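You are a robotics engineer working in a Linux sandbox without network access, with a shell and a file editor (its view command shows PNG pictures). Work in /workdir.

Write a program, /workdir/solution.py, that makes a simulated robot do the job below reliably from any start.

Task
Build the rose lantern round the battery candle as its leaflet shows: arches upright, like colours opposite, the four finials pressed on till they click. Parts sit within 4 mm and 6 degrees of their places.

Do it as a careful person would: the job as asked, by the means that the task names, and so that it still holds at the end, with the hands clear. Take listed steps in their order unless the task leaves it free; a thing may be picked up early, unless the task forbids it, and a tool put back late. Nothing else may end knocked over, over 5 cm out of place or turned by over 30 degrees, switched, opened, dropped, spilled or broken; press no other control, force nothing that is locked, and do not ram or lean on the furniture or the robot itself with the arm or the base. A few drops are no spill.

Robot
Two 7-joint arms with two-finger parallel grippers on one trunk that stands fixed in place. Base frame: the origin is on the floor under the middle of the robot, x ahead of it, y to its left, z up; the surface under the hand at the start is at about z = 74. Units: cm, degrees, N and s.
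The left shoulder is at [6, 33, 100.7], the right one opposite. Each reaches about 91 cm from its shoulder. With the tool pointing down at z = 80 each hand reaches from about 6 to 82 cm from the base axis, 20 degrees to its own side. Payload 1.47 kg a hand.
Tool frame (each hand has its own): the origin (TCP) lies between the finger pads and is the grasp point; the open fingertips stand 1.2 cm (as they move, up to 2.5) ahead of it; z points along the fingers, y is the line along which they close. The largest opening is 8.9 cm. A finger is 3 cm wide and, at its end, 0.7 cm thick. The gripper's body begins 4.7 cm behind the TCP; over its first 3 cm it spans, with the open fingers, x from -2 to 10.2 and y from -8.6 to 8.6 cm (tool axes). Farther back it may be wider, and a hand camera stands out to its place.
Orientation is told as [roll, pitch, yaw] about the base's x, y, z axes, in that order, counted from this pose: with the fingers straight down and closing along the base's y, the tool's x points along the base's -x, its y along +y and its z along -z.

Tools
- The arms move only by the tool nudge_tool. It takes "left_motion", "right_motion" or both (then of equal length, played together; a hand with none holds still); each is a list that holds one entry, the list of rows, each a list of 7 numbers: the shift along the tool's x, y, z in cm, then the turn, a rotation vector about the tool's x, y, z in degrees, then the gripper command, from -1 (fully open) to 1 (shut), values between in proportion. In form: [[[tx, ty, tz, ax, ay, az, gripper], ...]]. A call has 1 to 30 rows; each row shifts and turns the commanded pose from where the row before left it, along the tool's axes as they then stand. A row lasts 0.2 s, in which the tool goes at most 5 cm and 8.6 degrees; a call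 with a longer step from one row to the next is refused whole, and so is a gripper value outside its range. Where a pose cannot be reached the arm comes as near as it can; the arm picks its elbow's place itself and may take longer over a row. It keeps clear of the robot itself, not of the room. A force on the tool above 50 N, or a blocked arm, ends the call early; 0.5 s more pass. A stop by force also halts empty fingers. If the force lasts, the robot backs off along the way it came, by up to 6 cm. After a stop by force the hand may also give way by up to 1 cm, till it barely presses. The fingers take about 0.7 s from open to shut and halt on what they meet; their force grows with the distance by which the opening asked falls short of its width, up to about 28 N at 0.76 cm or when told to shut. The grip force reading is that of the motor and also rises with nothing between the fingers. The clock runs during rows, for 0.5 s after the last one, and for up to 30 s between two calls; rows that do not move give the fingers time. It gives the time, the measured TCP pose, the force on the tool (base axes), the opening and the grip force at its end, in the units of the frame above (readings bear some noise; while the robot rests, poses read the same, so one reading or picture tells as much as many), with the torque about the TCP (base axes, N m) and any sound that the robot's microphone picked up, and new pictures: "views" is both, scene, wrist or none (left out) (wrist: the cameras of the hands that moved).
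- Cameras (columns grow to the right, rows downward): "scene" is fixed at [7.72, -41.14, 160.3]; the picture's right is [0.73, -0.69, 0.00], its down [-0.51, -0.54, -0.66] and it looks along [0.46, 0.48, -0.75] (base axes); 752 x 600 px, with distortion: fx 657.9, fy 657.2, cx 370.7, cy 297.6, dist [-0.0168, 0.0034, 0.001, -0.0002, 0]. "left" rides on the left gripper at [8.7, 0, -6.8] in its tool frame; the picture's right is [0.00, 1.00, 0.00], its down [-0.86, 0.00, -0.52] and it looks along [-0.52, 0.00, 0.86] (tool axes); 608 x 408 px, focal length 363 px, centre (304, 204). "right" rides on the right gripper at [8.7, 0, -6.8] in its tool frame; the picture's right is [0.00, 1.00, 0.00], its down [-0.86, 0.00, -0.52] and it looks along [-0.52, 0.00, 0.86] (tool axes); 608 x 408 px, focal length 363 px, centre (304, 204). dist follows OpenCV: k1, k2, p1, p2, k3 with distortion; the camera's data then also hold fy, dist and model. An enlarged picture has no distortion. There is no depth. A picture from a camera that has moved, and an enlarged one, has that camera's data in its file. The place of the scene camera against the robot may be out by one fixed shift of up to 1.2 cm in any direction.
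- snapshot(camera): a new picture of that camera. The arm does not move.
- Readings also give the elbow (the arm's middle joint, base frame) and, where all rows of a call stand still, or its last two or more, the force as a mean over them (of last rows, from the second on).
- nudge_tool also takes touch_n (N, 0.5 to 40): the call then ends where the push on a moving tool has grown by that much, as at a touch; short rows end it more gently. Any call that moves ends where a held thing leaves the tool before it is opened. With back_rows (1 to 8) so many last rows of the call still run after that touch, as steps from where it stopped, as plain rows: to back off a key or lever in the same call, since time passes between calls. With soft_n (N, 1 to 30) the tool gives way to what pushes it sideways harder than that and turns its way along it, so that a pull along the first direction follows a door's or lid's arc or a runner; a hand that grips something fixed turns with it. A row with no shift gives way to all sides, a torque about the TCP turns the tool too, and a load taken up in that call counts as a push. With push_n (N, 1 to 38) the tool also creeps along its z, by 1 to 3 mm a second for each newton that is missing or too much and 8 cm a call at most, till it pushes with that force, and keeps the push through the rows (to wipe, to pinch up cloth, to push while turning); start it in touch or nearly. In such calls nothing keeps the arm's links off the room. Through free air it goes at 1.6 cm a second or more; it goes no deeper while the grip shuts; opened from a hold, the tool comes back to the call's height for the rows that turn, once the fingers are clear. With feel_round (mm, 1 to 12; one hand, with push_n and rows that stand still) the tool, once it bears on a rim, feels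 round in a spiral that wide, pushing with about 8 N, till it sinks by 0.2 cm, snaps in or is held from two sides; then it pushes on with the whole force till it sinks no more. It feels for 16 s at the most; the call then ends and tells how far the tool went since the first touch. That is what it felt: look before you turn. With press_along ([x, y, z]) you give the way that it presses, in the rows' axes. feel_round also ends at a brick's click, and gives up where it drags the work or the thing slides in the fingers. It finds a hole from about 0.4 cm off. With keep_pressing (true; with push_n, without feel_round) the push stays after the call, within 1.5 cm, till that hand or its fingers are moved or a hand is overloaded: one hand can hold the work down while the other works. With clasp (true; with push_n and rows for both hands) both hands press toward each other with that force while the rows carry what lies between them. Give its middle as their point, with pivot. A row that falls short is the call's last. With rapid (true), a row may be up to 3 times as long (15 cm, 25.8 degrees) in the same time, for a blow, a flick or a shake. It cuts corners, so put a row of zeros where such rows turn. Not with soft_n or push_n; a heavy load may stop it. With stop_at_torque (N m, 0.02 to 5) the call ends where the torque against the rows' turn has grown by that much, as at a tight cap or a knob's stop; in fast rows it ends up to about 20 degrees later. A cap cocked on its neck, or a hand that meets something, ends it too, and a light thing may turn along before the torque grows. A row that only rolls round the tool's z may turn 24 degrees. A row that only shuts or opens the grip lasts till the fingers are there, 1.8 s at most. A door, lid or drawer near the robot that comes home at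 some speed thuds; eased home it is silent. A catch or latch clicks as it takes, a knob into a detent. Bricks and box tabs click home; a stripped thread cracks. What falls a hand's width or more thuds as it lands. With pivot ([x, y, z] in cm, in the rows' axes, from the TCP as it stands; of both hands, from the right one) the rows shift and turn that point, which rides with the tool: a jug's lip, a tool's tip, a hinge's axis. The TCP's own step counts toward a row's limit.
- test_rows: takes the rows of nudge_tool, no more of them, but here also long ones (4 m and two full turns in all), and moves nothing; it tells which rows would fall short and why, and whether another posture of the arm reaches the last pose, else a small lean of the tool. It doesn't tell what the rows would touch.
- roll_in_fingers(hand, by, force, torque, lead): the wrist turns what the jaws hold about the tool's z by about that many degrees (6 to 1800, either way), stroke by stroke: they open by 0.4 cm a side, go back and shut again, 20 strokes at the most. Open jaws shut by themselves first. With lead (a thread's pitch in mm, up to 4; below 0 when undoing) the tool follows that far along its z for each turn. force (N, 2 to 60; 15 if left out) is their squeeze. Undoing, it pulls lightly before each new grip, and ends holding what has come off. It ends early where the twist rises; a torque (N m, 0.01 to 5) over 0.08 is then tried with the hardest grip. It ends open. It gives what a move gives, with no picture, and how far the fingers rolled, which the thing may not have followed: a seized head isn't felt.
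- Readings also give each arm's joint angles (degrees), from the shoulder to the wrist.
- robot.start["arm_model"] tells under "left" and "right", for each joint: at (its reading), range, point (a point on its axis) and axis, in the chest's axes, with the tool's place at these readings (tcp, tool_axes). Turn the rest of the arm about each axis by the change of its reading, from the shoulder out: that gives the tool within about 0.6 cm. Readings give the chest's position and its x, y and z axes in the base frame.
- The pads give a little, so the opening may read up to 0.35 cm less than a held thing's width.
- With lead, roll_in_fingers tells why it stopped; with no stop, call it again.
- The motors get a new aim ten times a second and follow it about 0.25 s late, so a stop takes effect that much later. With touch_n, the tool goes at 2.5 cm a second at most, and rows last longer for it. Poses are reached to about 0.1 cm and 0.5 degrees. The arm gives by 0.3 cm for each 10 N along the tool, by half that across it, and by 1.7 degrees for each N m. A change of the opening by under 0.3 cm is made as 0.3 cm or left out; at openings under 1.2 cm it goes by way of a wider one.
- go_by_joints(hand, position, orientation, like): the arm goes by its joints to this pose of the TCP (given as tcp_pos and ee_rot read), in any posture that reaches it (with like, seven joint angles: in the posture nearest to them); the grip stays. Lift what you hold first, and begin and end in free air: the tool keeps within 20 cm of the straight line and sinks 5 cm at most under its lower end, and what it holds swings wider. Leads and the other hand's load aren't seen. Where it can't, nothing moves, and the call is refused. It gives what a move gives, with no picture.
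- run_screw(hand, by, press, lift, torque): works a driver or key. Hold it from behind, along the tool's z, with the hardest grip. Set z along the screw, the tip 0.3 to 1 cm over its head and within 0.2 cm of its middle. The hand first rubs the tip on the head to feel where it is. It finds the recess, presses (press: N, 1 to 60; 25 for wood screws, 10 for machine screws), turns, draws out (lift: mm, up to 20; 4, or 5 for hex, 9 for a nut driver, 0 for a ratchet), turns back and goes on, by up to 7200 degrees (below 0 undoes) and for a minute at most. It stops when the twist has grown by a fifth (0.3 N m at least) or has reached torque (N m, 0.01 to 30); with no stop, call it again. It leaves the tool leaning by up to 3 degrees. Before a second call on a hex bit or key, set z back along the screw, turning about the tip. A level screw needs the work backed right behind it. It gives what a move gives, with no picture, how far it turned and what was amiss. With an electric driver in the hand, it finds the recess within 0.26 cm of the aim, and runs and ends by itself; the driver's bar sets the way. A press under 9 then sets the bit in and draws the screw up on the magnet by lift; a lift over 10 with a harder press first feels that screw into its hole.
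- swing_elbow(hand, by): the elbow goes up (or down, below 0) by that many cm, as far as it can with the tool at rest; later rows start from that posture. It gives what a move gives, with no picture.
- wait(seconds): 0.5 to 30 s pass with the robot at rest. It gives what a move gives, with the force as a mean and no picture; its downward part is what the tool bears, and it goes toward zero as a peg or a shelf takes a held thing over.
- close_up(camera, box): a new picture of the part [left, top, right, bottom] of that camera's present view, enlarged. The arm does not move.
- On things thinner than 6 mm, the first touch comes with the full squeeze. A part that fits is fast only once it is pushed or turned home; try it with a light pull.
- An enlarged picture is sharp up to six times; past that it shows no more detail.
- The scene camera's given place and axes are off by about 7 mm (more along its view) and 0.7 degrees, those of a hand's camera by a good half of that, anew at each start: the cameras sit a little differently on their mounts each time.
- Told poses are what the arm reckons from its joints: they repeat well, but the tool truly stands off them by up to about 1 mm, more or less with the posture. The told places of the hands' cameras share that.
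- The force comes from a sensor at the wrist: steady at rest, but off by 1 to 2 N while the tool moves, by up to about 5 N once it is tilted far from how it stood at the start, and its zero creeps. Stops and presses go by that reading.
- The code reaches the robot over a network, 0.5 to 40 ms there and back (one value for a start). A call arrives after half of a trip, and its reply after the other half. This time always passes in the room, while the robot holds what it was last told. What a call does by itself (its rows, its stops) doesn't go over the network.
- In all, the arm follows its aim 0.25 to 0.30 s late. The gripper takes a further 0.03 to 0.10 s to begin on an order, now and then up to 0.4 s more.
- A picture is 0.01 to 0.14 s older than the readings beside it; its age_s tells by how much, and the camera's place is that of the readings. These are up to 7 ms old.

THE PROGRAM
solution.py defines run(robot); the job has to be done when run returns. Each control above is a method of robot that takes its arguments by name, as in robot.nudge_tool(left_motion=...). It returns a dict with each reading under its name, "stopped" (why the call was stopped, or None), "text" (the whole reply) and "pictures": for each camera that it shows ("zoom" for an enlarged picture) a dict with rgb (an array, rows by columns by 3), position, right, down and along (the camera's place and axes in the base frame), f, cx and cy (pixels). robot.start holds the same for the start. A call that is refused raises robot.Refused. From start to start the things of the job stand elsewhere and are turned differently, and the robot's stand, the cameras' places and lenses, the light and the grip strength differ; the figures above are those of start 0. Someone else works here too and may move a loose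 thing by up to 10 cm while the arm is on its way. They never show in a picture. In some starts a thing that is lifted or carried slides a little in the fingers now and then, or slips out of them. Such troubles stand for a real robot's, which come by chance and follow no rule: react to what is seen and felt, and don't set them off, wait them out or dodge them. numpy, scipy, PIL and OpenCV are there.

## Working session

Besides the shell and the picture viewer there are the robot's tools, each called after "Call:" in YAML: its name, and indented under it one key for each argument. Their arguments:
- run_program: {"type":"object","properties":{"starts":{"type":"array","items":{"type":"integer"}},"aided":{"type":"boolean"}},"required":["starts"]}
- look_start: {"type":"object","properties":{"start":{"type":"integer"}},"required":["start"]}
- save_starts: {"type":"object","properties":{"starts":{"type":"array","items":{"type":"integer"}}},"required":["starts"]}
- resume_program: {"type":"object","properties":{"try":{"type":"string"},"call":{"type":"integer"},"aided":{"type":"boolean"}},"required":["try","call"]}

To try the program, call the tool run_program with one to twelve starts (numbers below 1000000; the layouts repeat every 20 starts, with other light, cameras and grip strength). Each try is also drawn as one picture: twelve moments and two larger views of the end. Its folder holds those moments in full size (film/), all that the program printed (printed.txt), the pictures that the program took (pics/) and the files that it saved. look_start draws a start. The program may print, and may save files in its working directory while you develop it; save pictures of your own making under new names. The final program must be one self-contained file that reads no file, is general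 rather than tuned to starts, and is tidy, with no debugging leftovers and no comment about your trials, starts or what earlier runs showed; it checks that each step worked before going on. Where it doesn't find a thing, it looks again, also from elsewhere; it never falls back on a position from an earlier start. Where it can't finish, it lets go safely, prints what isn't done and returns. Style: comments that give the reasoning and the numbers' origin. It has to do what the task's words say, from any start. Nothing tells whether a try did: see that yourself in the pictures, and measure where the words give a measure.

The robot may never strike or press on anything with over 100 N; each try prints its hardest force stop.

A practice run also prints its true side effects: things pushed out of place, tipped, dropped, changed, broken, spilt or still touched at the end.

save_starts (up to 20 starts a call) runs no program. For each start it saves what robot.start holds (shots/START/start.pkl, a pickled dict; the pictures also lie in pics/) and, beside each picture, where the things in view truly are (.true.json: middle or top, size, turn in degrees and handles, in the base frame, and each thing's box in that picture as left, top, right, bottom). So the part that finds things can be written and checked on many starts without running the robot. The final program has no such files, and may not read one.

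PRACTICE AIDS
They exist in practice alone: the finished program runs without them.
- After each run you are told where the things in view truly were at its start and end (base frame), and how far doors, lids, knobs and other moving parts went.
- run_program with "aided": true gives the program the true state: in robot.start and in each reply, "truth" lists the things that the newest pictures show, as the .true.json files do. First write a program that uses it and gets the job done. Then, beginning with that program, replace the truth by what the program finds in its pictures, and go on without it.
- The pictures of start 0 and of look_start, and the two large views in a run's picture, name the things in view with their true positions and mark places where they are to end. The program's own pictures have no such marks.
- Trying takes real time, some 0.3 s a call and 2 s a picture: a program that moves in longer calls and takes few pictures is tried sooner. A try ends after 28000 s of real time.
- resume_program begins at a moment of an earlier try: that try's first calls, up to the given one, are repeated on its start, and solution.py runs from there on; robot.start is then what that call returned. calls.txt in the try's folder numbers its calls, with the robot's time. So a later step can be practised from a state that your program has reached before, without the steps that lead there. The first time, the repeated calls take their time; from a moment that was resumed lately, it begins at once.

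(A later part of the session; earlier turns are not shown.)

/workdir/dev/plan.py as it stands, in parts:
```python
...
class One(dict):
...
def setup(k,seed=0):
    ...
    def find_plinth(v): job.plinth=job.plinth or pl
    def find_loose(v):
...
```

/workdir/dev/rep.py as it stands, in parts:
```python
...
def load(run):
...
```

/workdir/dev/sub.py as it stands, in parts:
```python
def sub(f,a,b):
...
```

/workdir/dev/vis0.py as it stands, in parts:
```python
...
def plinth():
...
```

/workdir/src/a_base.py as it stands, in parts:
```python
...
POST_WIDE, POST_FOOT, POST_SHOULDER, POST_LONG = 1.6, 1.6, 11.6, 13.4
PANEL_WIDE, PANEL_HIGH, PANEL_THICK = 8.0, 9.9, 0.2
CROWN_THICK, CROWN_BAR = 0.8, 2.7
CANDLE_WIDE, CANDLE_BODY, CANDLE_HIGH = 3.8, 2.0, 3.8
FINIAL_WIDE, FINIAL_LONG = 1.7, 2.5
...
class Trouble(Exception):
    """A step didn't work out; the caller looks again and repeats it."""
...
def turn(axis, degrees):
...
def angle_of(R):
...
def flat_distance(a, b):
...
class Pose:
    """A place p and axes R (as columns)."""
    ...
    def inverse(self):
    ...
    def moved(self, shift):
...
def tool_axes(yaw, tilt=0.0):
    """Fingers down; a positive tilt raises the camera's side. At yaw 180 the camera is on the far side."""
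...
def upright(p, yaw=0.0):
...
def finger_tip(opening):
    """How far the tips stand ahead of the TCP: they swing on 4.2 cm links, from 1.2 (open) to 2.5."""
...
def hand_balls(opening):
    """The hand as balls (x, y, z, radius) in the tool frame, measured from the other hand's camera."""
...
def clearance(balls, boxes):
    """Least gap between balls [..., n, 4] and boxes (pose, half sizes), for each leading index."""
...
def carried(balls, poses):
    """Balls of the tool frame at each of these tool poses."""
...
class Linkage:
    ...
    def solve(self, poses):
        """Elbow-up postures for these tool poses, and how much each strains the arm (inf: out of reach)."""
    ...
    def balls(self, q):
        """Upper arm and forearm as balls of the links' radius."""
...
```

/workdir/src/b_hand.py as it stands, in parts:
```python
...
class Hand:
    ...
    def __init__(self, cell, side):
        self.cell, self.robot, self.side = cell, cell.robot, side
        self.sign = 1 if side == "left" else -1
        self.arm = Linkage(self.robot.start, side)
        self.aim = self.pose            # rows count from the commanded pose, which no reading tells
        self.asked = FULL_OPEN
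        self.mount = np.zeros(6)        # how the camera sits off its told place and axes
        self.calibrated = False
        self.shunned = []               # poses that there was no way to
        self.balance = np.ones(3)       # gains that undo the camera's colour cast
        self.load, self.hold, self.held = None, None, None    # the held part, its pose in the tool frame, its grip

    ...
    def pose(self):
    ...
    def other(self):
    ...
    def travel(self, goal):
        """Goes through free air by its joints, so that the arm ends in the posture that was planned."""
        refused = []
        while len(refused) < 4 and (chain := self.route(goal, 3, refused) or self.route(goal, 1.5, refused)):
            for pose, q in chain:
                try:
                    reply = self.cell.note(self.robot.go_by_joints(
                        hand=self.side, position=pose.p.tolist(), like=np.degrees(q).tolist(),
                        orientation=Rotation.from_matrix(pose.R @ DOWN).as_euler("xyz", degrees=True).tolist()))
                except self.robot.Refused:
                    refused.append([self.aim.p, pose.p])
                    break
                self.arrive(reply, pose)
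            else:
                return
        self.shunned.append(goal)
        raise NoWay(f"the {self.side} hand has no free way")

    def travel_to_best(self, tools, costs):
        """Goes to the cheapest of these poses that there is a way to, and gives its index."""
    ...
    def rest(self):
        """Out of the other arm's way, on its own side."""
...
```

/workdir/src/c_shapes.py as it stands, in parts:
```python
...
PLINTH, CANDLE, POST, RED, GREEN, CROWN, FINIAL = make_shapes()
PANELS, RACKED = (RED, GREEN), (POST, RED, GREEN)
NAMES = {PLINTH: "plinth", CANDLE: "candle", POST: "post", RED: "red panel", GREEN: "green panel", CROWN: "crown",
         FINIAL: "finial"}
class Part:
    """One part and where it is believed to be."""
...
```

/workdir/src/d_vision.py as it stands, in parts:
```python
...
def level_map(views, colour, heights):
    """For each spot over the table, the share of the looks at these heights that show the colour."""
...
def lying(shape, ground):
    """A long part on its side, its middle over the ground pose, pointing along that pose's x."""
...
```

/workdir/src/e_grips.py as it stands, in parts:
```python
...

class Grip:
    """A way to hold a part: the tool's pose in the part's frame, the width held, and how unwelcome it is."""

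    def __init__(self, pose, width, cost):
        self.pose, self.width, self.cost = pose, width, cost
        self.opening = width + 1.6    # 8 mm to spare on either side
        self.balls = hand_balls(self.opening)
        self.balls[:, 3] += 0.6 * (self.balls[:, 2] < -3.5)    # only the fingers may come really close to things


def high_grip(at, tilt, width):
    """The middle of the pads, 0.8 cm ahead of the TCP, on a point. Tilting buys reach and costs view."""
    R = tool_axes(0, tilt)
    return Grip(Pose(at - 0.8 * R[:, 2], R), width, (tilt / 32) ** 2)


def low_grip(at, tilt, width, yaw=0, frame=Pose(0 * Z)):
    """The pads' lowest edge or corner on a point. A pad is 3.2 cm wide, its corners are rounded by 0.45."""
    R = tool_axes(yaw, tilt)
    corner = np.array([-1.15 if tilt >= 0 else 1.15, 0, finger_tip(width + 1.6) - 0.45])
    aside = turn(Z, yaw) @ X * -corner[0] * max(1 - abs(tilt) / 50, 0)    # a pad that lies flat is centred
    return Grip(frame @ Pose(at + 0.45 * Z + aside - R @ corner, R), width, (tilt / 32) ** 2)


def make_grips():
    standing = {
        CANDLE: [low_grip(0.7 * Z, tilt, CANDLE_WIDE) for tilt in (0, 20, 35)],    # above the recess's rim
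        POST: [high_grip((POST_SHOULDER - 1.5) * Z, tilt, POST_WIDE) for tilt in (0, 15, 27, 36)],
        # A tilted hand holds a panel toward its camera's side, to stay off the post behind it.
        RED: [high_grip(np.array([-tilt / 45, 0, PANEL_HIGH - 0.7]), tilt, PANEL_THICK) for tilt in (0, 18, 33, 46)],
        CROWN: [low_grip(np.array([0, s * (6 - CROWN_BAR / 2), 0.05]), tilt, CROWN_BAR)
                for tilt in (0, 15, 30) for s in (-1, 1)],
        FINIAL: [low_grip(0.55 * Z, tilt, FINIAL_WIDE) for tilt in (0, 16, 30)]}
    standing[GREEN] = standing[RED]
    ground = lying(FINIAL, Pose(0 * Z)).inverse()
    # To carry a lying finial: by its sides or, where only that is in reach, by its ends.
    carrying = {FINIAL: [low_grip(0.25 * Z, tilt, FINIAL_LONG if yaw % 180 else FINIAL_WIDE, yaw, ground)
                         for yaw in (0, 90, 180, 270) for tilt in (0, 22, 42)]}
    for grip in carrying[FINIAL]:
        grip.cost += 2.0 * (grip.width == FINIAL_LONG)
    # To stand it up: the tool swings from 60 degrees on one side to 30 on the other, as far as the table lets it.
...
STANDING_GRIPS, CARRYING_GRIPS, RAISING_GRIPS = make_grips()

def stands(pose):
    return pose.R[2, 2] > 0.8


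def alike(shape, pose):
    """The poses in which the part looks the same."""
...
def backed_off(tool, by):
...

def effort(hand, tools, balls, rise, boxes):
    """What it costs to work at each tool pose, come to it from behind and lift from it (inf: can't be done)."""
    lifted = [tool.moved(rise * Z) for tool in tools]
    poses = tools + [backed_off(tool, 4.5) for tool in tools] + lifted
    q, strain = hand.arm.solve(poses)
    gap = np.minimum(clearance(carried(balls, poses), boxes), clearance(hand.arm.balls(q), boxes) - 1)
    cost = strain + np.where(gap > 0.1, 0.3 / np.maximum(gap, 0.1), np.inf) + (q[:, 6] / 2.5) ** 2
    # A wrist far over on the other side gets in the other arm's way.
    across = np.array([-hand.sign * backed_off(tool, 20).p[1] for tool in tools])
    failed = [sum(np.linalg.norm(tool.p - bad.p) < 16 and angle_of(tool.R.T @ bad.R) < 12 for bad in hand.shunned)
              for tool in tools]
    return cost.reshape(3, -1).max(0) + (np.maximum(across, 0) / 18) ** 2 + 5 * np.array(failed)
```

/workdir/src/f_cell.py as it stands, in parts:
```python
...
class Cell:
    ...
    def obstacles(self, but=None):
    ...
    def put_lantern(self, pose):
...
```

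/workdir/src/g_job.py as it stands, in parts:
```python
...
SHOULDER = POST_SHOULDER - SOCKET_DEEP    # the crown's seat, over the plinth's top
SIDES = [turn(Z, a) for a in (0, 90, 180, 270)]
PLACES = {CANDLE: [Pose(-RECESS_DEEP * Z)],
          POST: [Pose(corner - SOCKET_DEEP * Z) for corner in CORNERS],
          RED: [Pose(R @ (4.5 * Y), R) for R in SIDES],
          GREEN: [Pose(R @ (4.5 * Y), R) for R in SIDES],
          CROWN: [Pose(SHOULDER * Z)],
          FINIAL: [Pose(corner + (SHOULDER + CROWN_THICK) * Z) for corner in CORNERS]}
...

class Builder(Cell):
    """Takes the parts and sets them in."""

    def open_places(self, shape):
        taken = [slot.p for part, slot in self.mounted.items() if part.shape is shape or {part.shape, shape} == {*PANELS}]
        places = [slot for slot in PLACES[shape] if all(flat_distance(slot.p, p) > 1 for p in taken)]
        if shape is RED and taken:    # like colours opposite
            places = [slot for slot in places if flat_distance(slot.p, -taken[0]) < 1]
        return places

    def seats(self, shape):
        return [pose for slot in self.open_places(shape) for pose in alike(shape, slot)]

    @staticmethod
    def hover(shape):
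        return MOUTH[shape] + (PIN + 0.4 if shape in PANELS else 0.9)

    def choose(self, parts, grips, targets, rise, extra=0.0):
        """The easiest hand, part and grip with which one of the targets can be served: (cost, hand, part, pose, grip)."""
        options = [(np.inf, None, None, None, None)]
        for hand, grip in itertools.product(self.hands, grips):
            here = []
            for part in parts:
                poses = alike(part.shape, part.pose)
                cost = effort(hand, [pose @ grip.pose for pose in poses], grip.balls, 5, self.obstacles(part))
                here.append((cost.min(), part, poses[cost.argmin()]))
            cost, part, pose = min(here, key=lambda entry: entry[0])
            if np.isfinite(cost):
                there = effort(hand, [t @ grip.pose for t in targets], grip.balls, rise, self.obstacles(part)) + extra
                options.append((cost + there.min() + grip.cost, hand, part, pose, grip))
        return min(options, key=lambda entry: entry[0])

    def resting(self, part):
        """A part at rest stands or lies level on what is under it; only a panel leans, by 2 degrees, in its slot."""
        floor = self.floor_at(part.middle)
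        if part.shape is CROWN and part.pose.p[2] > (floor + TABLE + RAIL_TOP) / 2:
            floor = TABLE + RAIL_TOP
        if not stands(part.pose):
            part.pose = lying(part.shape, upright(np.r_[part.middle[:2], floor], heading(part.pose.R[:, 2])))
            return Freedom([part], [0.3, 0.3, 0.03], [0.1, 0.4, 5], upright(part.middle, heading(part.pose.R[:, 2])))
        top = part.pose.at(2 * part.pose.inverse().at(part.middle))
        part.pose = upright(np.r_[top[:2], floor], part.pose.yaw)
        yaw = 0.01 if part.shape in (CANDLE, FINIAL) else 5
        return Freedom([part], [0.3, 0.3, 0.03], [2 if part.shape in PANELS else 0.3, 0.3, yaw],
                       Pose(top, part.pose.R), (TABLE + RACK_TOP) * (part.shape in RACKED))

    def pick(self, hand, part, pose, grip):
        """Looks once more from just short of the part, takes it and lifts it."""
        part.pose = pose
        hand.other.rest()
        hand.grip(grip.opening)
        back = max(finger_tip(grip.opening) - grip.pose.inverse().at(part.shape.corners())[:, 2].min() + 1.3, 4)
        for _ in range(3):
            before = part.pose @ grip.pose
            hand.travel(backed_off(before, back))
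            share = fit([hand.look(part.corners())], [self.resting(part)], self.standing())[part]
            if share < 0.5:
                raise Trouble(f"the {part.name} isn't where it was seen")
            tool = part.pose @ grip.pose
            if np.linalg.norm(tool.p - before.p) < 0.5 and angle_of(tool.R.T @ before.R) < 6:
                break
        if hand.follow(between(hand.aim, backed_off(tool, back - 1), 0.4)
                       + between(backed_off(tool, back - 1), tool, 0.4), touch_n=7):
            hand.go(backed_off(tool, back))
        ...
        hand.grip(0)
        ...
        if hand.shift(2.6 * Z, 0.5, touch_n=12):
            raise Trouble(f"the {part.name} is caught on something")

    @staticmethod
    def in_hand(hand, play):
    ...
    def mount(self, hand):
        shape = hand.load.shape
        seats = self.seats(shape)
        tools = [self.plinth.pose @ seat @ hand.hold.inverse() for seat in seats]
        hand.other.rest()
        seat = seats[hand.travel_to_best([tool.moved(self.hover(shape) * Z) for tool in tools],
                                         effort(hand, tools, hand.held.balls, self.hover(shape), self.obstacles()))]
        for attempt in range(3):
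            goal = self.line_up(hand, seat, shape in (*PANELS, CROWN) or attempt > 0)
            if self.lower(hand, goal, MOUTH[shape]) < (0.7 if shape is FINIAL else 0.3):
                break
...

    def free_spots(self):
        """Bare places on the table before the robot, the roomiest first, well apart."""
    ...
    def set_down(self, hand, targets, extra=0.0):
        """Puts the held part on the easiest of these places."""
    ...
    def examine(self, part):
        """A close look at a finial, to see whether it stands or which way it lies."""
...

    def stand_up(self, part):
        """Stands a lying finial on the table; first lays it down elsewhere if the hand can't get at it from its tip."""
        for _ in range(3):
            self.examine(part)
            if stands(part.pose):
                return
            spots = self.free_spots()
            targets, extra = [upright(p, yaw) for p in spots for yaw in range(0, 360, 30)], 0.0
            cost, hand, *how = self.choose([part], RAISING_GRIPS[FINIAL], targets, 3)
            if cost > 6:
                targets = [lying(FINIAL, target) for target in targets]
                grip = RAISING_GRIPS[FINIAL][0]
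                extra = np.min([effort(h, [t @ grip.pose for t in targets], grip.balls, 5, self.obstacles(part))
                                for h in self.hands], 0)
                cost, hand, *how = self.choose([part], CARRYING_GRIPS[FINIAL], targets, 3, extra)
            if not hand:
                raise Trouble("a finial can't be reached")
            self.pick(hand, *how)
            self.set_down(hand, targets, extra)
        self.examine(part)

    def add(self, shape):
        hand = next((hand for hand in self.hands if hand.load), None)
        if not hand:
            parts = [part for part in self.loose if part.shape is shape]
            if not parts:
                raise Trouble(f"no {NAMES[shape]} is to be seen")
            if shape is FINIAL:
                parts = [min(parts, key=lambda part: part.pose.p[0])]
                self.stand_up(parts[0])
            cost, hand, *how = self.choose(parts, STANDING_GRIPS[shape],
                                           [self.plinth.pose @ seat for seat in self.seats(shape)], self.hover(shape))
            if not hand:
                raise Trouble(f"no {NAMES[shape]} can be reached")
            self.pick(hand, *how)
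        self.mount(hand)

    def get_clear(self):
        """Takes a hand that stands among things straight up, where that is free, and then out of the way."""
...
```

```bash
cd /workdir && python dev/mont.py tmp/a.png 2 1.5 runs/021_start2/pics/018_right.png runs/021_start2/pics/020_right.png runs/021_start2/pics/022_right.png runs/021_start2/pics/043_right.png; ls runs; ls runs/020*/pics | tail -30
```

```text
002_start4
003_start4
004_start4
005_start4
006_start4
007_start9
008_start0
008_start1
008_start2
008_start3
008_start4
008_start5
008_start6
008_start7
008_start8
008_start9
009_start10
009_start11
009_start12
009_start13
009_start14
009_start15
009_start16
009_start17
009_start18
009_start19
010_start4
011_start4
012_start4
013_start4
014_start4
015_start4
016_start4
017_start4
018_start4
019_start4
020_start4
021_start0
021_start1
021_start2
295_zoom.json
295_zoom.png
299_zoom.json
299_zoom.png
303_zoom.json
303_zoom.png
315_zoom.json
315_zoom.png
320_zoom.json
320_zoom.png
335_zoom.json
335_zoom.png
338_zoom.json
338_zoom.png
344_zoom.json
344_zoom.png
346_zoom.json
346_zoom.png
```

View /workdir/tmp/a.png

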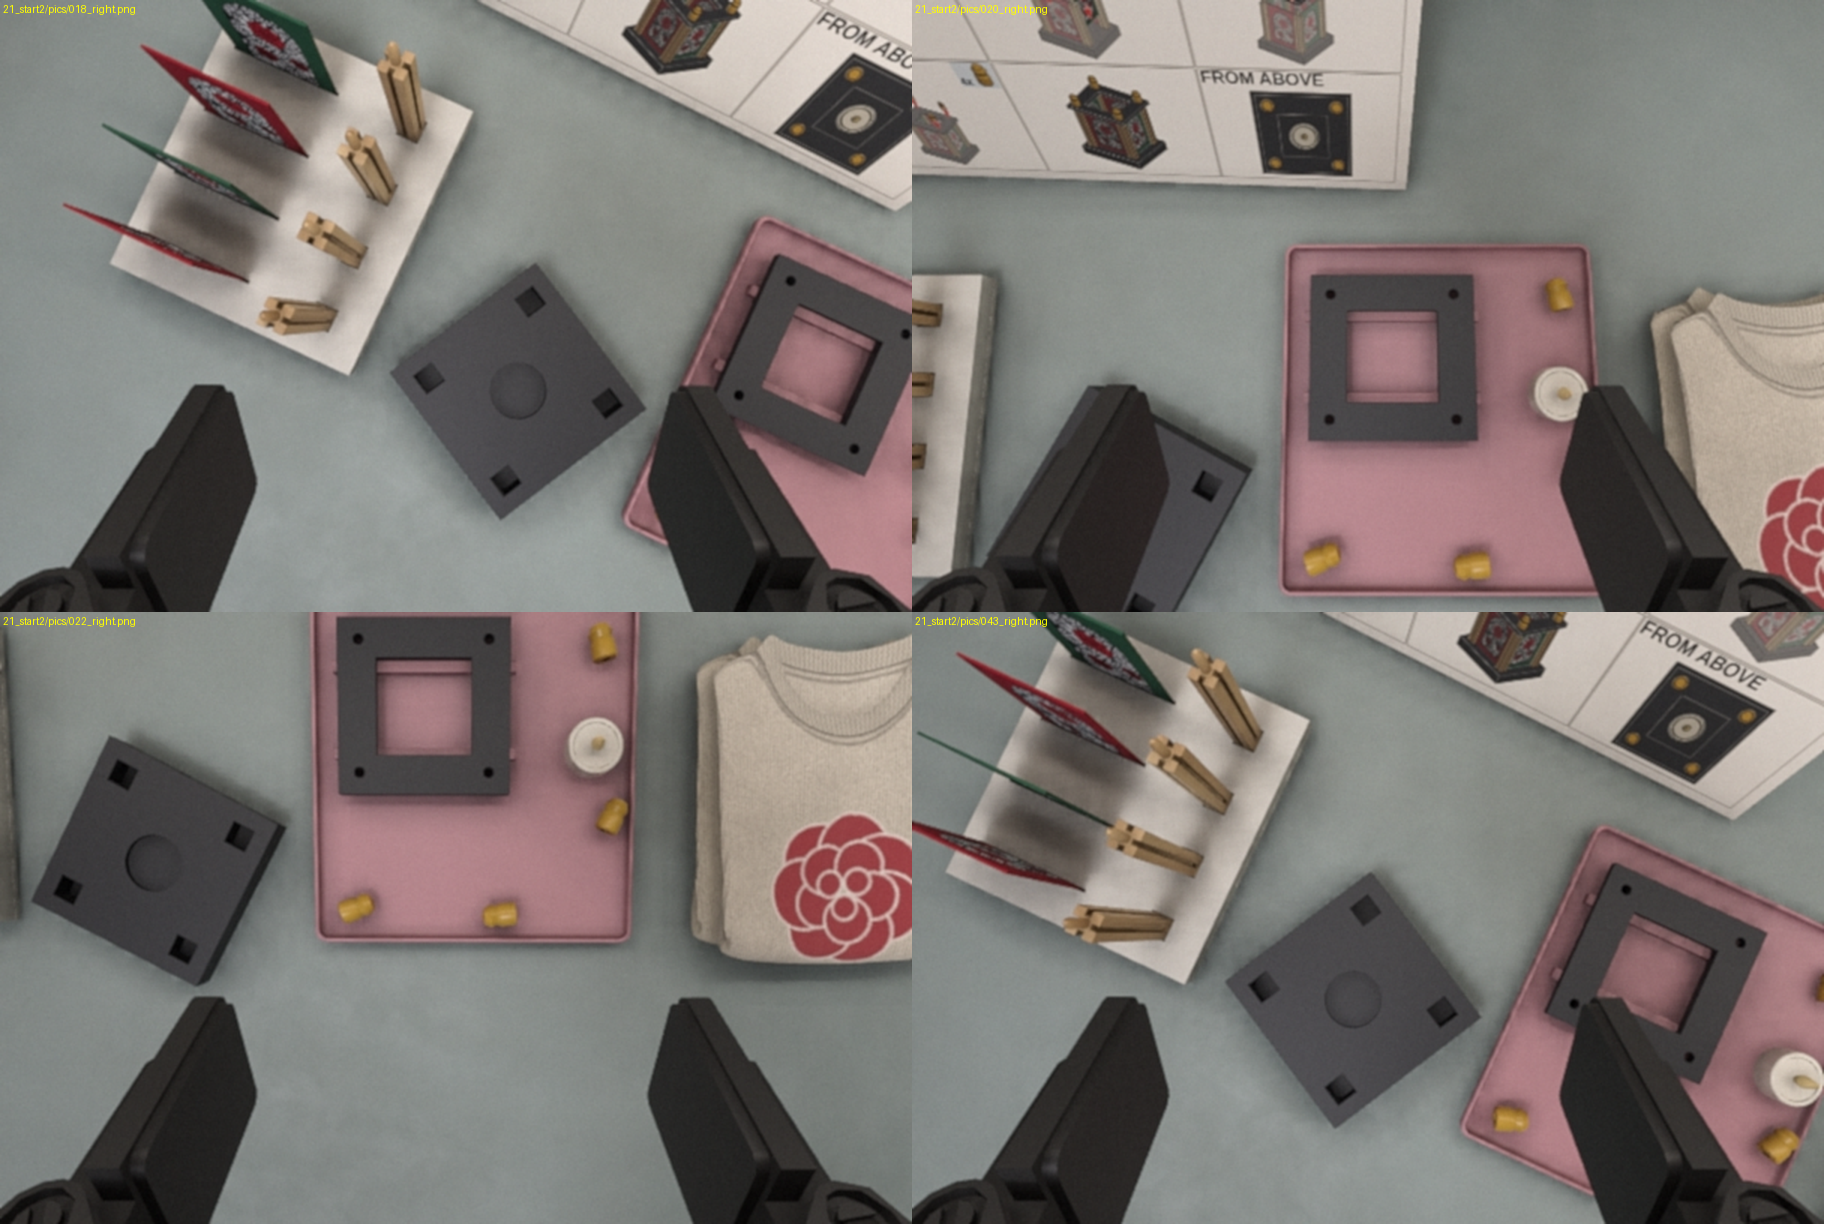

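```bash
cd /workdir && export OMP_NUM_THREADS=1 && cat > tmp/d2.py <<'E'
import sys; sys.path.insert(0,'dev')
import plan; from plan import *
P=plan._pr
def parts(hand,tools,balls,rise,boxes):
    lifted = [tool.moved(rise * Z) for tool in tools]
    poses = tools + [backed_off(tool, 4.5) for tool in tools] + lifted
    q, strain = hand.arm.solve(poses)
    g=np.array([clearance(carried(balls, poses), [b]) for b in boxes]); ga=clearance(hand.arm.balls(q), boxes) - 1
    n=len(tools)
    return ' | '.join('%4.1f %5.2f b%d %4.1f'%x for x in zip(strain.reshape(3,n).max(0), g.min(0).reshape(3,n).min(0), g.reshape(len(boxes),3,n).min(1).argmin(0), ga.reshape(3,n).min(0)))
for k in map(int,sys.argv[1:]):
    job,loose=setup(k); job.find_plinth(0); job.find_loose(0); job.bare=plan.level_map()
    P('layout',k,'plinth',job.plinth.pose.p.round(),job.plinth.pose.yaw, 'boxes',[(b[0].p.round(),b[1].round(1)) for b in job.scenery])
    for s in PLACES[POST]: job.mounted[Part(POST,None)]=s
    job.put_lantern(job.plinth.pose); job.loose=[p for p in loose if p.shape in PANELS]
    for part in job.loose:
      P('panel',part.name,part.pose.p.round(),round(part.pose.yaw))
      for h in job.hands:
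        for g in STANDING_GRIPS[RED]: P('   ',h.side,round(np.degrees(np.arcsin(g.pose.R[2,0]))),parts(h,[q@g.pose for q in alike(RED,part.pose)],g.balls,5,job.obstacles(part)))
    for s in PLACES[RED]:
      P('seat',(job.plinth.pose@s).p.round(),round((job.plinth.pose@s).yaw))
      for h in job.hands:
        for g in STANDING_GRIPS[RED]: P('   ',h.side,round(np.degrees(np.arcsin(g.pose.R[2,0]))),parts(h,[job.plinth.pose@q@g.pose for q in alike(RED,s)],g.balls,12.2,job.obstacles()))
E
python tmp/d2.py 10
```

```text
layout 10 plinth [63. -2. 76.] 67.0 boxes [(array([ 65., -52.,  77.]), array([11.8, 10.1,  3.2])), (array([68., 19., 75.]), array([10.3, 10.9,  1. ])), (array([96.,  5., 87.]), array([ 3, 21, 16])), (array([ 68., -36.,  75.]), array([ 0.2, 12.4,  0.6])), (array([ 68., -14.,  75.]), array([ 0.2, 12.4,  0.6])), (array([ 80., -25.,  75.]), array([11.5,  0.2,  0.6])), (array([ 56., -25.,  75.]), array([11.5,  0.2,  0.6]))]
panel red panel [61. 23. 75.] -95
    left 0  0.0  2.67 b18  9.4 |  0.0  2.67 b18  9.4
    left 18  0.0  2.67 b18  8.6 |  0.0  2.67 b18  8.6
    left 33  0.0  2.17 b18  7.5 |  0.0  2.17 b18  7.5
    left 46  0.0  1.42 b18  4.2 |  0.0  1.42 b18  6.6
    right 0  inf  2.67 b18 10.6 |  inf  2.67 b18 10.6
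    right 18  inf  2.67 b18  8.7 |  inf  2.67 b18 11.9
    right 33  0.0  2.17 b18  7.5 |  inf  2.17 b18 13.0
    right 46  0.0  1.42 b18  4.2 |  inf  1.42 b18 13.7
panel green panel [66. 22. 75.] -95
    left 0  0.0  2.67 b19  9.4 |  0.0  2.67 b19  9.4
    left 18  0.0  2.67 b19  8.6 |  0.0  2.67 b19  8.6
    left 33  0.0  2.17 b19  7.5 |  0.0  2.17 b19  7.5
    left 46  0.0  1.42 b19  4.7 |  0.0  1.42 b19  6.5
    right 0  inf  2.67 b19  8.1 |  inf  2.67 b19  8.1
    right 18  inf  2.67 b19  8.0 |  inf  2.67 b19  7.9
    right 33  inf  2.17 b19  6.7 |  inf  2.17 b19  8.0
    right 46  0.1  1.42 b19  3.5 |  inf  1.42 b19  8.3
panel red panel [71. 22. 75.] -95
    left 0  0.0  2.57 b20  8.9 |  0.0  2.57 b20  8.9
    left 18  0.0  2.57 b20  8.6 |  0.0  2.57 b20  8.6
    left 33  0.0  2.16 b20  7.5 |  0.0  2.16 b20  7.5
    left 46  0.1  1.41 b20  6.0 |  0.0  1.41 b20  6.5
    right 0  inf  2.57 b20  7.4 |  inf  2.57 b20  7.4
    right 18  inf  2.57 b20  7.0 |  inf  2.57 b20  7.8
    right 33  inf  2.16 b20  5.6 |  inf  2.16 b20  7.4
    right 46  inf  1.41 b20  3.2 |  inf  1.41 b20  7.3
panel green panel [76. 22. 75.] -95
    left 0  0.7  0.85 b1  5.0 |  0.7  0.85 b1  5.0
    left 18  inf  2.27 b1  6.1 |  0.4  1.81 b1  5.2
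    left 33  inf  2.16 b20  7.3 |  0.5  2.16 b20  6.3
    left 46  inf  1.41 b20  5.5 |  1.2  1.41 b20  6.5
    right 0  inf  0.85 b1  6.2 |  inf  0.85 b1  6.2
    right 18  inf  2.27 b1  6.0 |  inf  1.81 b1  6.2
    right 33  inf  2.16 b20  5.3 |  inf  2.16 b20  6.4
    right 46  inf  1.41 b20  3.3 |  inf  1.41 b20  6.8
seat [59. -0. 76.] 67
    left 0  0.0  2.19 b10  7.3 |  0.0  2.19 b10  7.3
    left 18  0.0  1.46 b12  5.9 |  0.0  1.46 b10  5.9
    left 33  0.0  0.98 b12  4.6 |  0.0  0.98 b10  4.6
    left 46  0.0 -0.05 b11  3.5 |  0.0 -0.05 b13  3.5
    right 0  0.2  2.19 b10  7.3 |  0.0  2.19 b10  7.3
    right 18  inf  1.46 b12  5.9 |  0.0  1.46 b10  5.9
    right 33  inf  0.98 b12  3.9 |  0.0  0.98 b10  4.6
    right 46  inf -0.05 b11  2.0 |  0.0 -0.05 b13  3.5
seat [61. -6. 76.] -203
    left 0  0.5  2.19 b14  7.3 |  3.2  2.19 b14  7.3
    left 18  0.0  1.46 b14  5.9 |  inf  1.46 b12  6.0
    left 33  0.5  0.98 b14  4.6 |  inf -0.37 b1  3.7
    left 46  4.8 -0.05 b13  3.5 |  inf -0.75 b1  1.9
    right 0  0.0  2.19 b14  7.3 |  0.0  2.19 b14  7.3
    right 18  0.0  1.46 b14  5.9 |  0.1  1.46 b12  5.9
    right 33  0.0  0.98 b14  4.6 |  inf -0.37 b1  4.6
    right 46  0.0 -0.05 b13  3.5 |  inf -0.75 b1  2.3
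seat [67. -4. 76.] -113
    left 0  inf  2.19 b16  7.3 |  inf  2.19 b16  7.3
    left 18  inf  1.46 b16  5.8 |  inf  1.46 b14  5.9
    left 33  inf  0.98 b16  4.3 |  inf  0.78 b1  4.6
    left 46  inf -0.05 b15  3.3 |  inf -0.05 b17  3.5
    right 0  0.5  2.19 b16  6.3 |  0.5  2.19 b16  6.3
    right 18  0.0  1.46 b16  5.9 |  inf  1.46 b14  5.7
    right 33  0.0  0.98 b16  4.6 |  inf  0.78 b1  4.1
    right 46  0.0 -0.05 b15  3.5 |  inf -0.05 b17  1.2
seat [65.  2. 76.] -23
    left 0  inf  2.19 b16  7.3 |  0.0  2.19 b16  7.3
    left 18  inf  1.37 b1  5.8 |  0.0  1.46 b16  5.9
    left 33  inf -3.79 b1  3.8 |  0.9  0.98 b16  4.6
    left 46  inf -0.82 b1  1.5 |  6.0 -0.05 b11  3.5
    right 0  1.4  2.19 b16  7.3 |  1.4  2.19 b16  7.3
    right 18  inf  1.37 b1  5.7 |  0.0  1.46 b16  5.9
    right 33  inf -3.79 b1  4.1 |  0.0  0.98 b16  4.6
    right 46  inf -0.82 b1  0.8 |  0.0 -0.05 b11  3.5
```

```bash
cd /workdir && cat dev/sub.py dev/mk.py dev/lg.py && python - <<'E'
import sys; sys.path.insert(0,'dev')
from sub import sub
f='src/e_grips.py'
s=open(f).read()
a=s.index('class Grip:'); b=s.index('def stands(pose)')
s=s[:a]+'''class Grip:
    """A way to hold a part: the tool's pose in the part's frame, the width held, and how unwelcome it is."""

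    def __init__(self, pose, width, spare, cost):
        self.pose, self.width, self.cost = pose, width, cost
        self.opening = width + 2 * spare
        self.balls = hand_balls(self.opening)
        self.balls[:, 3] += 0.6 * (self.balls[:, 2] < -3.5)    # only the fingers may come really close to things


def high_grip(at, tilt, width):
    """The middle of the pads, 0.8 cm ahead of the TCP, on a point. Tilting buys reach and costs view."""
    R = tool_axes(0, tilt)
    return Grip(Pose(at - 0.8 * R[:, 2], R), width, 0.8, (tilt / 32) ** 2)


def low_grip(at, tilt, width, yaw=0, frame=Pose(0 * Z), spare=0.8, cost=0.0):
    """The pads' lowest edge or corner on a point. A pad is 3.2 cm wide, its corners are rounded by 0.45."""
    R = tool_axes(yaw, tilt)
    corner = np.array([-1.15 if tilt >= 0 else 1.15, 0, finger_tip(width + 2 * spare) - 0.45])
    aside = turn(Z, yaw) @ X * -corner[0] * max(1 - abs(tilt) / 42, 0)    # a pad that lies flat is centred
    return Grip(frame @ Pose(at + 0.45 * Z + aside - R @ corner, R), width, spare, cost + (tilt / 32) ** 2)


def make_grips():
    standing = {
        # Above the recess's rim or, next to the tray's wall, above that.
        CANDLE: [low_grip(z * Z, tilt, CANDLE_WIDE, cost=z) for tilt in (0, 20, 35) for z in (0.7, 1.1)],
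        POST: [high_grip((POST_SHOULDER - 1.5) * Z, tilt, POST_WIDE) for tilt in (0, 15, 27, 36)],
        # A tilted hand holds a panel toward its camera's side, to stay off the post behind it.
        RED: [high_grip(np.array([-tilt / 45, 0, PANEL_HIGH - 0.7]), tilt, PANEL_THICK) for tilt in (0, 18, 30, 40)],
        CROWN: [low_grip(np.array([0, s * (6 - CROWN_BAR / 2), 0.05]), tilt, CROWN_BAR)
                for tilt in (0, 15, 30) for s in (-1, 1)],
        FINIAL: [low_grip(0.55 * Z, tilt, FINIAL_WIDE) for tilt in (0, 16, 30, 42)]}
    standing[GREEN] = standing[RED]
    ground = lying(FINIAL, Pose(0 * Z)).inverse()
    # To carry a lying finial: by its sides or its ends. Next to the tray's wall the fingers open less, stand to
    # one side, or come askew and turn it as they shut.
    carrying = {FINIAL: [
        low_grip(0.3 * Z + aside * turn(Z, yaw + askew)[:, 0], tilt, FINIAL_LONG if yaw % 180 else FINIAL_WIDE,
                 yaw + askew, ground, spare + abs(askew) / 60, (yaw % 180) / 60 + abs(askew) / 15 + abs(aside) / 2 - spare)
        for yaw in (0, 90, 180, 270) for askew in ((0,) if yaw % 180 else (0, -20, 20)) for spare in (0.8, 0.35)
        for tilt, aside in ((0, 0), (0, -0.9), (0, 0.9), (22, 0), (42, 0))]}
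    # To stand it up: the tool swings from 60 degrees on one side to 30 on the other, as far as the table lets it.
    raising = {FINIAL: [low_grip(np.array([0.25, 0, 0.15]), 60, FINIAL_WIDE, 0, ground, cost=-3.5)]}
    return standing, carrying, raising


STANDING_GRIPS, CARRYING_GRIPS, RAISING_GRIPS = make_grips()


'''+s[b:]
a=s.index('def effort(')
s=s[:a]+'''def effort(hand, tools, balls, rise, boxes):
    """What it costs to work at each tool pose, come to it from behind and lift from it (inf: can't be done)."""
    poses = [(tool, backed_off(tool, 4.5), tool.moved(rise * Z)) for tool in tools]
    gap = clearance(carried(balls, sum(poses, ())), boxes).reshape(-1, 3).min(1)
    cost, fitting = np.full(len(tools), np.inf), np.flatnonzero(gap > 0.1)
    if len(fitting):
        q, strain = hand.arm.solve([pose for i in fitting for pose in poses[i]])
        gap = np.minimum(gap[fitting], clearance(hand.arm.balls(q), boxes).reshape(-1, 3).min(1) - 1)
        cost[fitting] = (strain + (q[:, 6] / 2.5) ** 2).reshape(-1, 3).max(1) \\
            + np.where(gap > 0.1, 0.5 / np.maximum(gap, 0.1), np.inf)
    for i in fitting:
        # A wrist far over on the other side gets in the other arm's way.
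        cost[i] += (max(-hand.sign * backed_off(tools[i], 20).p[1], 0) / 18) ** 2
        cost[i] += 5 * sum(np.linalg.norm(tools[i].p - bad.p) < within and angle_of(tools[i].R.T @ bad.R) < 12
                           for bad, within in hand.shunned)
    return cost
'''
open(f,'w').write(s)
sub('src/b_hand.py','''        self.shunned = []               # poses that there was no way to''','''        self.shunned = []               # (pose, radius): where the hand had no way to, or failed''')
sub('src/b_hand.py','self.shunned.append(goal)','self.shunned.append((goal, 16))')
f='src/g_job.py'
s=open(f).read()
a=s.index('    def choose('); b=s.index('    def resting(')
s=s[:a]+'''    def ways(self, part, grips, targets, rise):
        """For each target, the easiest way to bring the part there: its cost, and (hand, part, pose, grip)."""
        poses, boxes, takes = alike(part.shape, part.pose), self.obstacles(part), []
        for hand in self.hands:
            costs = np.array([effort(hand, [pose @ grip.pose for pose in poses], grip.balls, 5, boxes) + grip.cost
                              for grip in grips])
            takes += [(costs[i].min(), (hand, part, poses[costs[i].argmin()], grips[i]))
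                      for i in costs.min(1).argsort()[:6] if np.isfinite(costs[i].min())]
        costs = np.array([np.full(len(targets), np.inf)] + [
            cost + effort(hand, [target @ grip.pose for target in targets], grip.balls, rise, boxes)
            for cost, (hand, _, _, grip) in takes])
        return costs.min(0), [takes[i - 1][1] if i else None for i in costs.argmin(0)]

    def choose(self, shape, parts):
        """Which part goes next, how and where to, so that those after it can reach their places too."""
        places = self.open_places(shape, shape in PANELS)
        targets = [self.plinth.pose @ seat for slot in places for seat in alike(shape, slot)]
        table = {}
        for part in parts:
            costs, how = self.ways(part, STANDING_GRIPS[shape], targets, self.hover(shape))
            for slot, seats in zip(places, np.arange(len(targets)).reshape(len(places), -1)):
                best = seats[costs[seats].argmin()]
                table[part, slot] = min(costs[best], 100), how[best]
        plans = [list(zip(parts, order)) for order in itertools.permutations(places, len(parts))]
        plans = [plan for plan in plans if opposite([*plan, *self.mounted.items()])]
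        plan = min(plans, key=lambda plan: sum(table[pair][0] for pair in plan))
        part, slot = min((pair for pair in plan if pair[0].shape is shape), key=lambda pair: table[pair][0])
        self.meant = slot
        return table[part, slot][1]

'''+s[b:]
a=s.index('    def open_places('); b=s.index('    @staticmethod\n    def hover')
s=s[:a]+'''    def open_places(self, shape):
        taken = [slot for part, slot in self.mounted.items() if PLACES[part.shape] is PLACES[shape]]
        return [slot for slot in PLACES[shape] if all(flat_distance(slot.p, other.p) > 1 for other in taken)]

'''+s[b:]
s=s.replace("self.open_places(shape, shape in PANELS)","self.open_places(shape)")
s=s.replace('''SIDES = [turn(Z, a) for a in (0, 90, 180, 270)]
''','''SIDES = [Pose(R @ (4.5 * Y), R) for R in (turn(Z, a) for a in (0, 90, 180, 270))]
''').replace('''          RED: [Pose(R @ (4.5 * Y), R) for R in SIDES],
          GREEN: [Pose(R @ (4.5 * Y), R) for R in SIDES],
''','''          RED: SIDES,
          GREEN: SIDES,
''').replace('''class Builder(Cell):
    """Takes the parts and sets them in."""
''','''def opposite(pairs):
    """Whether, of these (part, place), the panels of one colour and only those face each other."""
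    panels = [(part.shape, slot.p) for part, slot in pairs if part.shape in PANELS]
    return all((a is b) == (flat_distance(p, -q) < 1) for (a, p), (b, q) in itertools.combinations(panels, 2))


class Builder(Cell):
    """Takes the parts and sets them in."""
    meant = None    # the place chosen for the part in hand
''')
s=s.replace('''        shape = hand.load.shape
        seats = self.seats(shape)
        tools = [self.plinth.pose @ seat @ hand.hold.inverse() for seat in seats]
        hand.other.rest()
        seat = seats[hand.travel_to_best([tool.moved(self.hover(shape) * Z) for tool in tools],
                                         effort(hand, tools, hand.held.balls, self.hover(shape), self.obstacles()))]
''','''        shape = hand.load.shape
        seats = [seat for slot in self.open_places(shape) for seat in alike(shape, slot)
                 if opposite([(hand.load, slot), *self.mounted.items()])]
        tools = [self.plinth.pose @ seat @ hand.hold.inverse() for seat in seats]
        cost = effort(hand, tools, hand.held.balls, self.hover(shape), self.obstacles()) \\
            + [20 * (flat_distance(seat.p, self.meant.p) > 1) for seat in seats]
        hand.other.rest()
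        seat = seats[hand.travel_to_best([tool.moved(self.hover(shape) * Z) for tool in tools], cost)]
''')
a=s.index('    def stand_up('); b=s.index('    def get_clear(')
s=s[:a]+'''    def stand_up(self, part):
        """Stands a lying finial on the table; first lays it down elsewhere if the hand can't get at it from its tip."""
        for _ in range(5):
            self.examine(part)
            if stands(part.pose):
                return
            targets, extra = [upright(p, yaw) for p in self.free_spots() for yaw in range(0, 360, 30)], 0.0
            costs, how = self.ways(part, RAISING_GRIPS[FINIAL], targets, 3)
            if costs.min() > 7:    # worth the cost of a second pair of grips
                laid, grip = [lying(FINIAL, target) for target in targets], RAISING_GRIPS[FINIAL][0]
                later = np.min([effort(hand, [pose @ grip.pose for pose in laid], grip.balls, 5, self.obstacles(part))
                                for hand in self.hands], 0)
                carrying, carry_how = self.ways(part, CARRYING_GRIPS[FINIAL], laid, 3)
                if (carrying + later).min() + 3 < costs.min():
                    targets, extra, costs, how = laid, later, carrying + later, carry_how
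            if not np.isfinite(costs.min()):
                raise Trouble("a finial can't be reached")
            self.set_down(self.pick(*how[costs.argmin()]), targets, extra)
        raise Trouble("a finial doesn't stay standing")

    def add(self, shape):
        hand = next((hand for hand in self.hands if hand.load), None)
        if not hand:
            parts = [part for part in self.loose if PLACES[part.shape] is PLACES[shape]]
            if not any(part.shape is shape for part in parts):
                raise Trouble(f"no {NAMES[shape]} is to be seen")
            if shape is FINIAL:
                parts = [min(parts, key=lambda part: part.pose.p[0])]
                self.stand_up(parts[0])
            how = self.choose(shape, parts)
            if not how:
                raise Trouble(f"no {NAMES[shape]} can be reached")
            hand = self.pick(*how)
        self.mount(hand)

'''+s[b:]
s=s.replace('''            raise Trouble(f"the {part.name} is caught on something")
''','''            raise Trouble(f"the {part.name} is caught on something")
        return hand
''')
open(f,'w').write(s)
E
export OMP_NUM_THREADS=1 && (timeout 570 python dev/plan.py 0 1 2 3 5 6 7 8 9 > tmp/p1.txt 2>&1 & timeout 570 python dev/plan.py 10 11 12 13 14 15 16 17 18 19 > tmp/p2.txt 2>&1; wait); cat tmp/p1.txt tmp/p2.txt | cut -c1-700 | sed 's/(0.0)//g'
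```

```text
def sub(f,a,b):
    f='/workdir/'+f; s=open(f).read(); assert s.count(a)==1,(f,s.count(a),a); open(f,'w').write(s.replace(a,b))
"""mk.py [final | RUN CALL]: builds solution.py"""
import sys,glob,pickle
s=''.join(open(f).read() for f in sorted(glob.glob('/workdir/src/[a-g]_*.py')))
if sys.argv[1:]!=['final']:
    h=open('/workdir/dev/hook.py').read()
    if len(sys.argv)>2:
        st=pickle.load(open('/workdir/runs/%s/rec.pkl'%sys.argv[1],'rb'))['states'][int(sys.argv[2])]
        h=h.replace('#STATE','_STATE=_pk.loads(_zl.decompress(_b64.b64decode(%r)))'%st)
    s+=h
open('/workdir/solution.py','w').write(s); compile(s,'s','exec')
"""lg.py RUN [from [to]]: compact log"""
import sys,glob,re
f=glob.glob('/workdir/runs/%s/log.txt'%sys.argv[1])[0]; a=int(sys.argv[2]) if len(sys.argv)>2 else 0; b=int(sys.argv[3]) if len(sys.argv)>3 else 1e9; n=0
for l in open(f):
    m=re.search(r'\[(\d+)\]',l[:12]); n=int(m[1]) if m else n
    if a<=n<=b and 'TOUCH' not in l:
        l=re.sub(r' +',' ',l.strip()).replace('[ ','[').replace(' ]',']').replace('-0. ','0 ').replace('-0.]','0]').replace('0. ','0 ').replace('0.]','0]')
        l=re.sub(r'(?<![\d])0\.(\d)',r'.\1',l); print(l[:230])
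0 76s 148 legs cand:r0 post:l0 post:l0 post:l0 post:l0 red :l0 red :l0 gree:l0 gree:l0 crow:r0 fini:r0 fini:l60 fini:l0 fini:r0 fini:r60 fini:r16 fini:r0 fini:r60 fini:r16 fini:r0 fini:l60 fini:l0
1 8s 36 legs Looking again: no candle can be reached. Looking again: no candle can be reached. Looking again: no candle can be reached. Looking again: no candle can be reached. Not done: candle, post, post, post, post, red panel, red panel, green panel, green panel, crown, finial, finial, finial, finial
2 72s 143 legs cand:r0 post:l0 post:l0 post:r0 post:r0 red :l0 red :l0 gree:l0 gree:l0 crow:r0 fini:r0 fini:r60 fini:l16 fini:r0 fini:r60 fini:l16 fini:r42 fini:r60 fini:r16 fini:r0 fini:r60 fini:r16
3 68s 145 legs cand:r0 post:l0 post:l0 post:l0 post:l0 red :l0 red :l0 gree:l0 gree:l0 crow:r0 fini:r0 fini:l60 fini:r16 fini:r0 fini:l60 fini:r16 fini:r0 fini:l60 fini:r16 fini:r0 fini:l60 fini:r16
5 51s 114 legs (3 finial) cand:r0 post:l0 post:l0 post:l0 post:l0 red :l0 red :l0 gree:l0 gree:l0 crow:r0 fini:r0 fini:r60 fini:r16 fini:r0 fini:r0 fini:l60 fini:l16
6 53s 133 legs cand:r20 post:l0 post:l0 post:l0 post:l15 red :l0 red :l0 gree:l0 gree:l0 crow:r15 fini:l60 fini:l16 fini:r42 fini:l60 fini:l16 fini:r60 fini:l16 fini:r42 fini:l60 fini:l16
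7 67s 161 legs cand:r0 post:l0 post:l0 post:l0 post:l0 red :l0 red :l0 gree:l0 gree:l0 crow:r0 fini:r0 fini:r60 fini:r16 fini:r0 fini:l60 fini:l16 fini:r0 fini:l60 fini:l16 fini:r0 fini:r60 fini:r16
8 57s 130 legs cand:r0 post:l0 post:l0 post:l0 post:l0 red :l0 red :l0 gree:l0 gree:l0 crow:r0 fini:r60 fini:r0 fini:r0 fini:r60 fini:r0 fini:r0 fini:l60 fini:l16 fini:r0 fini:l60 fini:l16
9 49s 137 legs cand:r20 post:r0 post:r0 post:r15 post:l15 red :r18 red :r40 gree:r18 gree:l30 crow:r0 fini:r0 fini:l60 fini:l16 fini:r0 fini:l60 fini:r16 Looking again: a finial can't be reached. Looking again: a finial can't be reached. Looking again: a finial can't be reached. Looking again: a finial can't be reached. Not done: finial, finial
10 65s 155 legs cand:r0 post:l0 post:l0 post:l15 post:l15 red :l0 red :r30 gree:l0 gree:l18 crow:r0 fini:r60 fini:r0 fini:r0 fini:r60 fini:r0 fini:r0 fini:l60 fini:l0 fini:r22 fini:l60 fini:l16
11 64s 136 legs cand:r0 post:l0 post:l0 post:l0 post:l0 red :l0 red :l0 gree:l0 gree:l0 crow:r0 fini:r0 fini:r60 fini:l16 fini:l60 fini:r16 fini:r0 fini:r60 fini:l16 fini:r0 fini:r60 fini:l16
12 32s 91 legs cand:r0 post:l0 post:l0 post:l0 post:l15 red :l0 red :l0 gree:l0 gree:l18 crow:r0 Looking again: a finial can't be reached. Looking again: a finial can't be reached. Looking again: a finial can't be reached. Looking again: a finial can't be reached. Not done: finial, finial, finial, finial
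13 64s 136 legs cand:r0 post:l0 post:l0 post:l0 post:l0 red :l0 red :l0 gree:l0 gree:l0 crow:r0 fini:r0 fini:l60 fini:l16 fini:r22 fini:r60 fini:r16 fini:r60 fini:r16 fini:r0 fini:r60 fini:r16
14 56s 136 legs cand:r0 post:l0 post:l0 post:l0 post:l15 red :l0 red :l18 gree:l0 gree:l18 crow:r15 fini:r60 fini:l16 fini:r60 fini:r0 fini:r0 fini:r60 fini:l16 fini:r22 fini:r60 fini:l16
15 52s 127 legs cand:r0 post:l0 post:l0 post:l0 post:l15 red :l0 red :l18 gree:l0 gree:l18 crow:r0 fini:r60 fini:r0 fini:r0 fini:r0 fini:l60 fini:r16 fini:r60 fini:r0
16 65s 131 legs cand:r0 post:r0 post:r0 post:r0 post:r0 red :r0 red :r18 gree:r0 gree:l18 crow:r0 fini:l60 noway[l [ 41 -19  82]>[ 36 -25  79] y-155] fini:r0 fini:r60 fini:r0 fini:l60 fini:r16 Looking again: a finial can't be reached. Looking again: a finial can't be reached. Looking again: a finial can't be reached. Looking again: a finial can't be reached. Not done: finial, finial
17 52s 129 legs cand:r0 post:l0 post:l0 post:l0 post:l15 red :l0 red :l0 gree:l0 gree:l0 crow:r0 fini:r60 fini:r16 fini:r42 fini:l60 fini:l16 fini:r60 fini:r16 fini:r0 fini:r60 fini:r16
18 60s 151 legs cand:r0 post:l0 post:l0 post:l0 post:l0 red :l0 red :l0 gree:l0 gree:l0 crow:r0 fini:r60 fini:l16 fini:r0 fini:l60 fini:r16 fini:r0 fini:r60 fini:l16 fini:r22 fini:l60 fini:r16
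```

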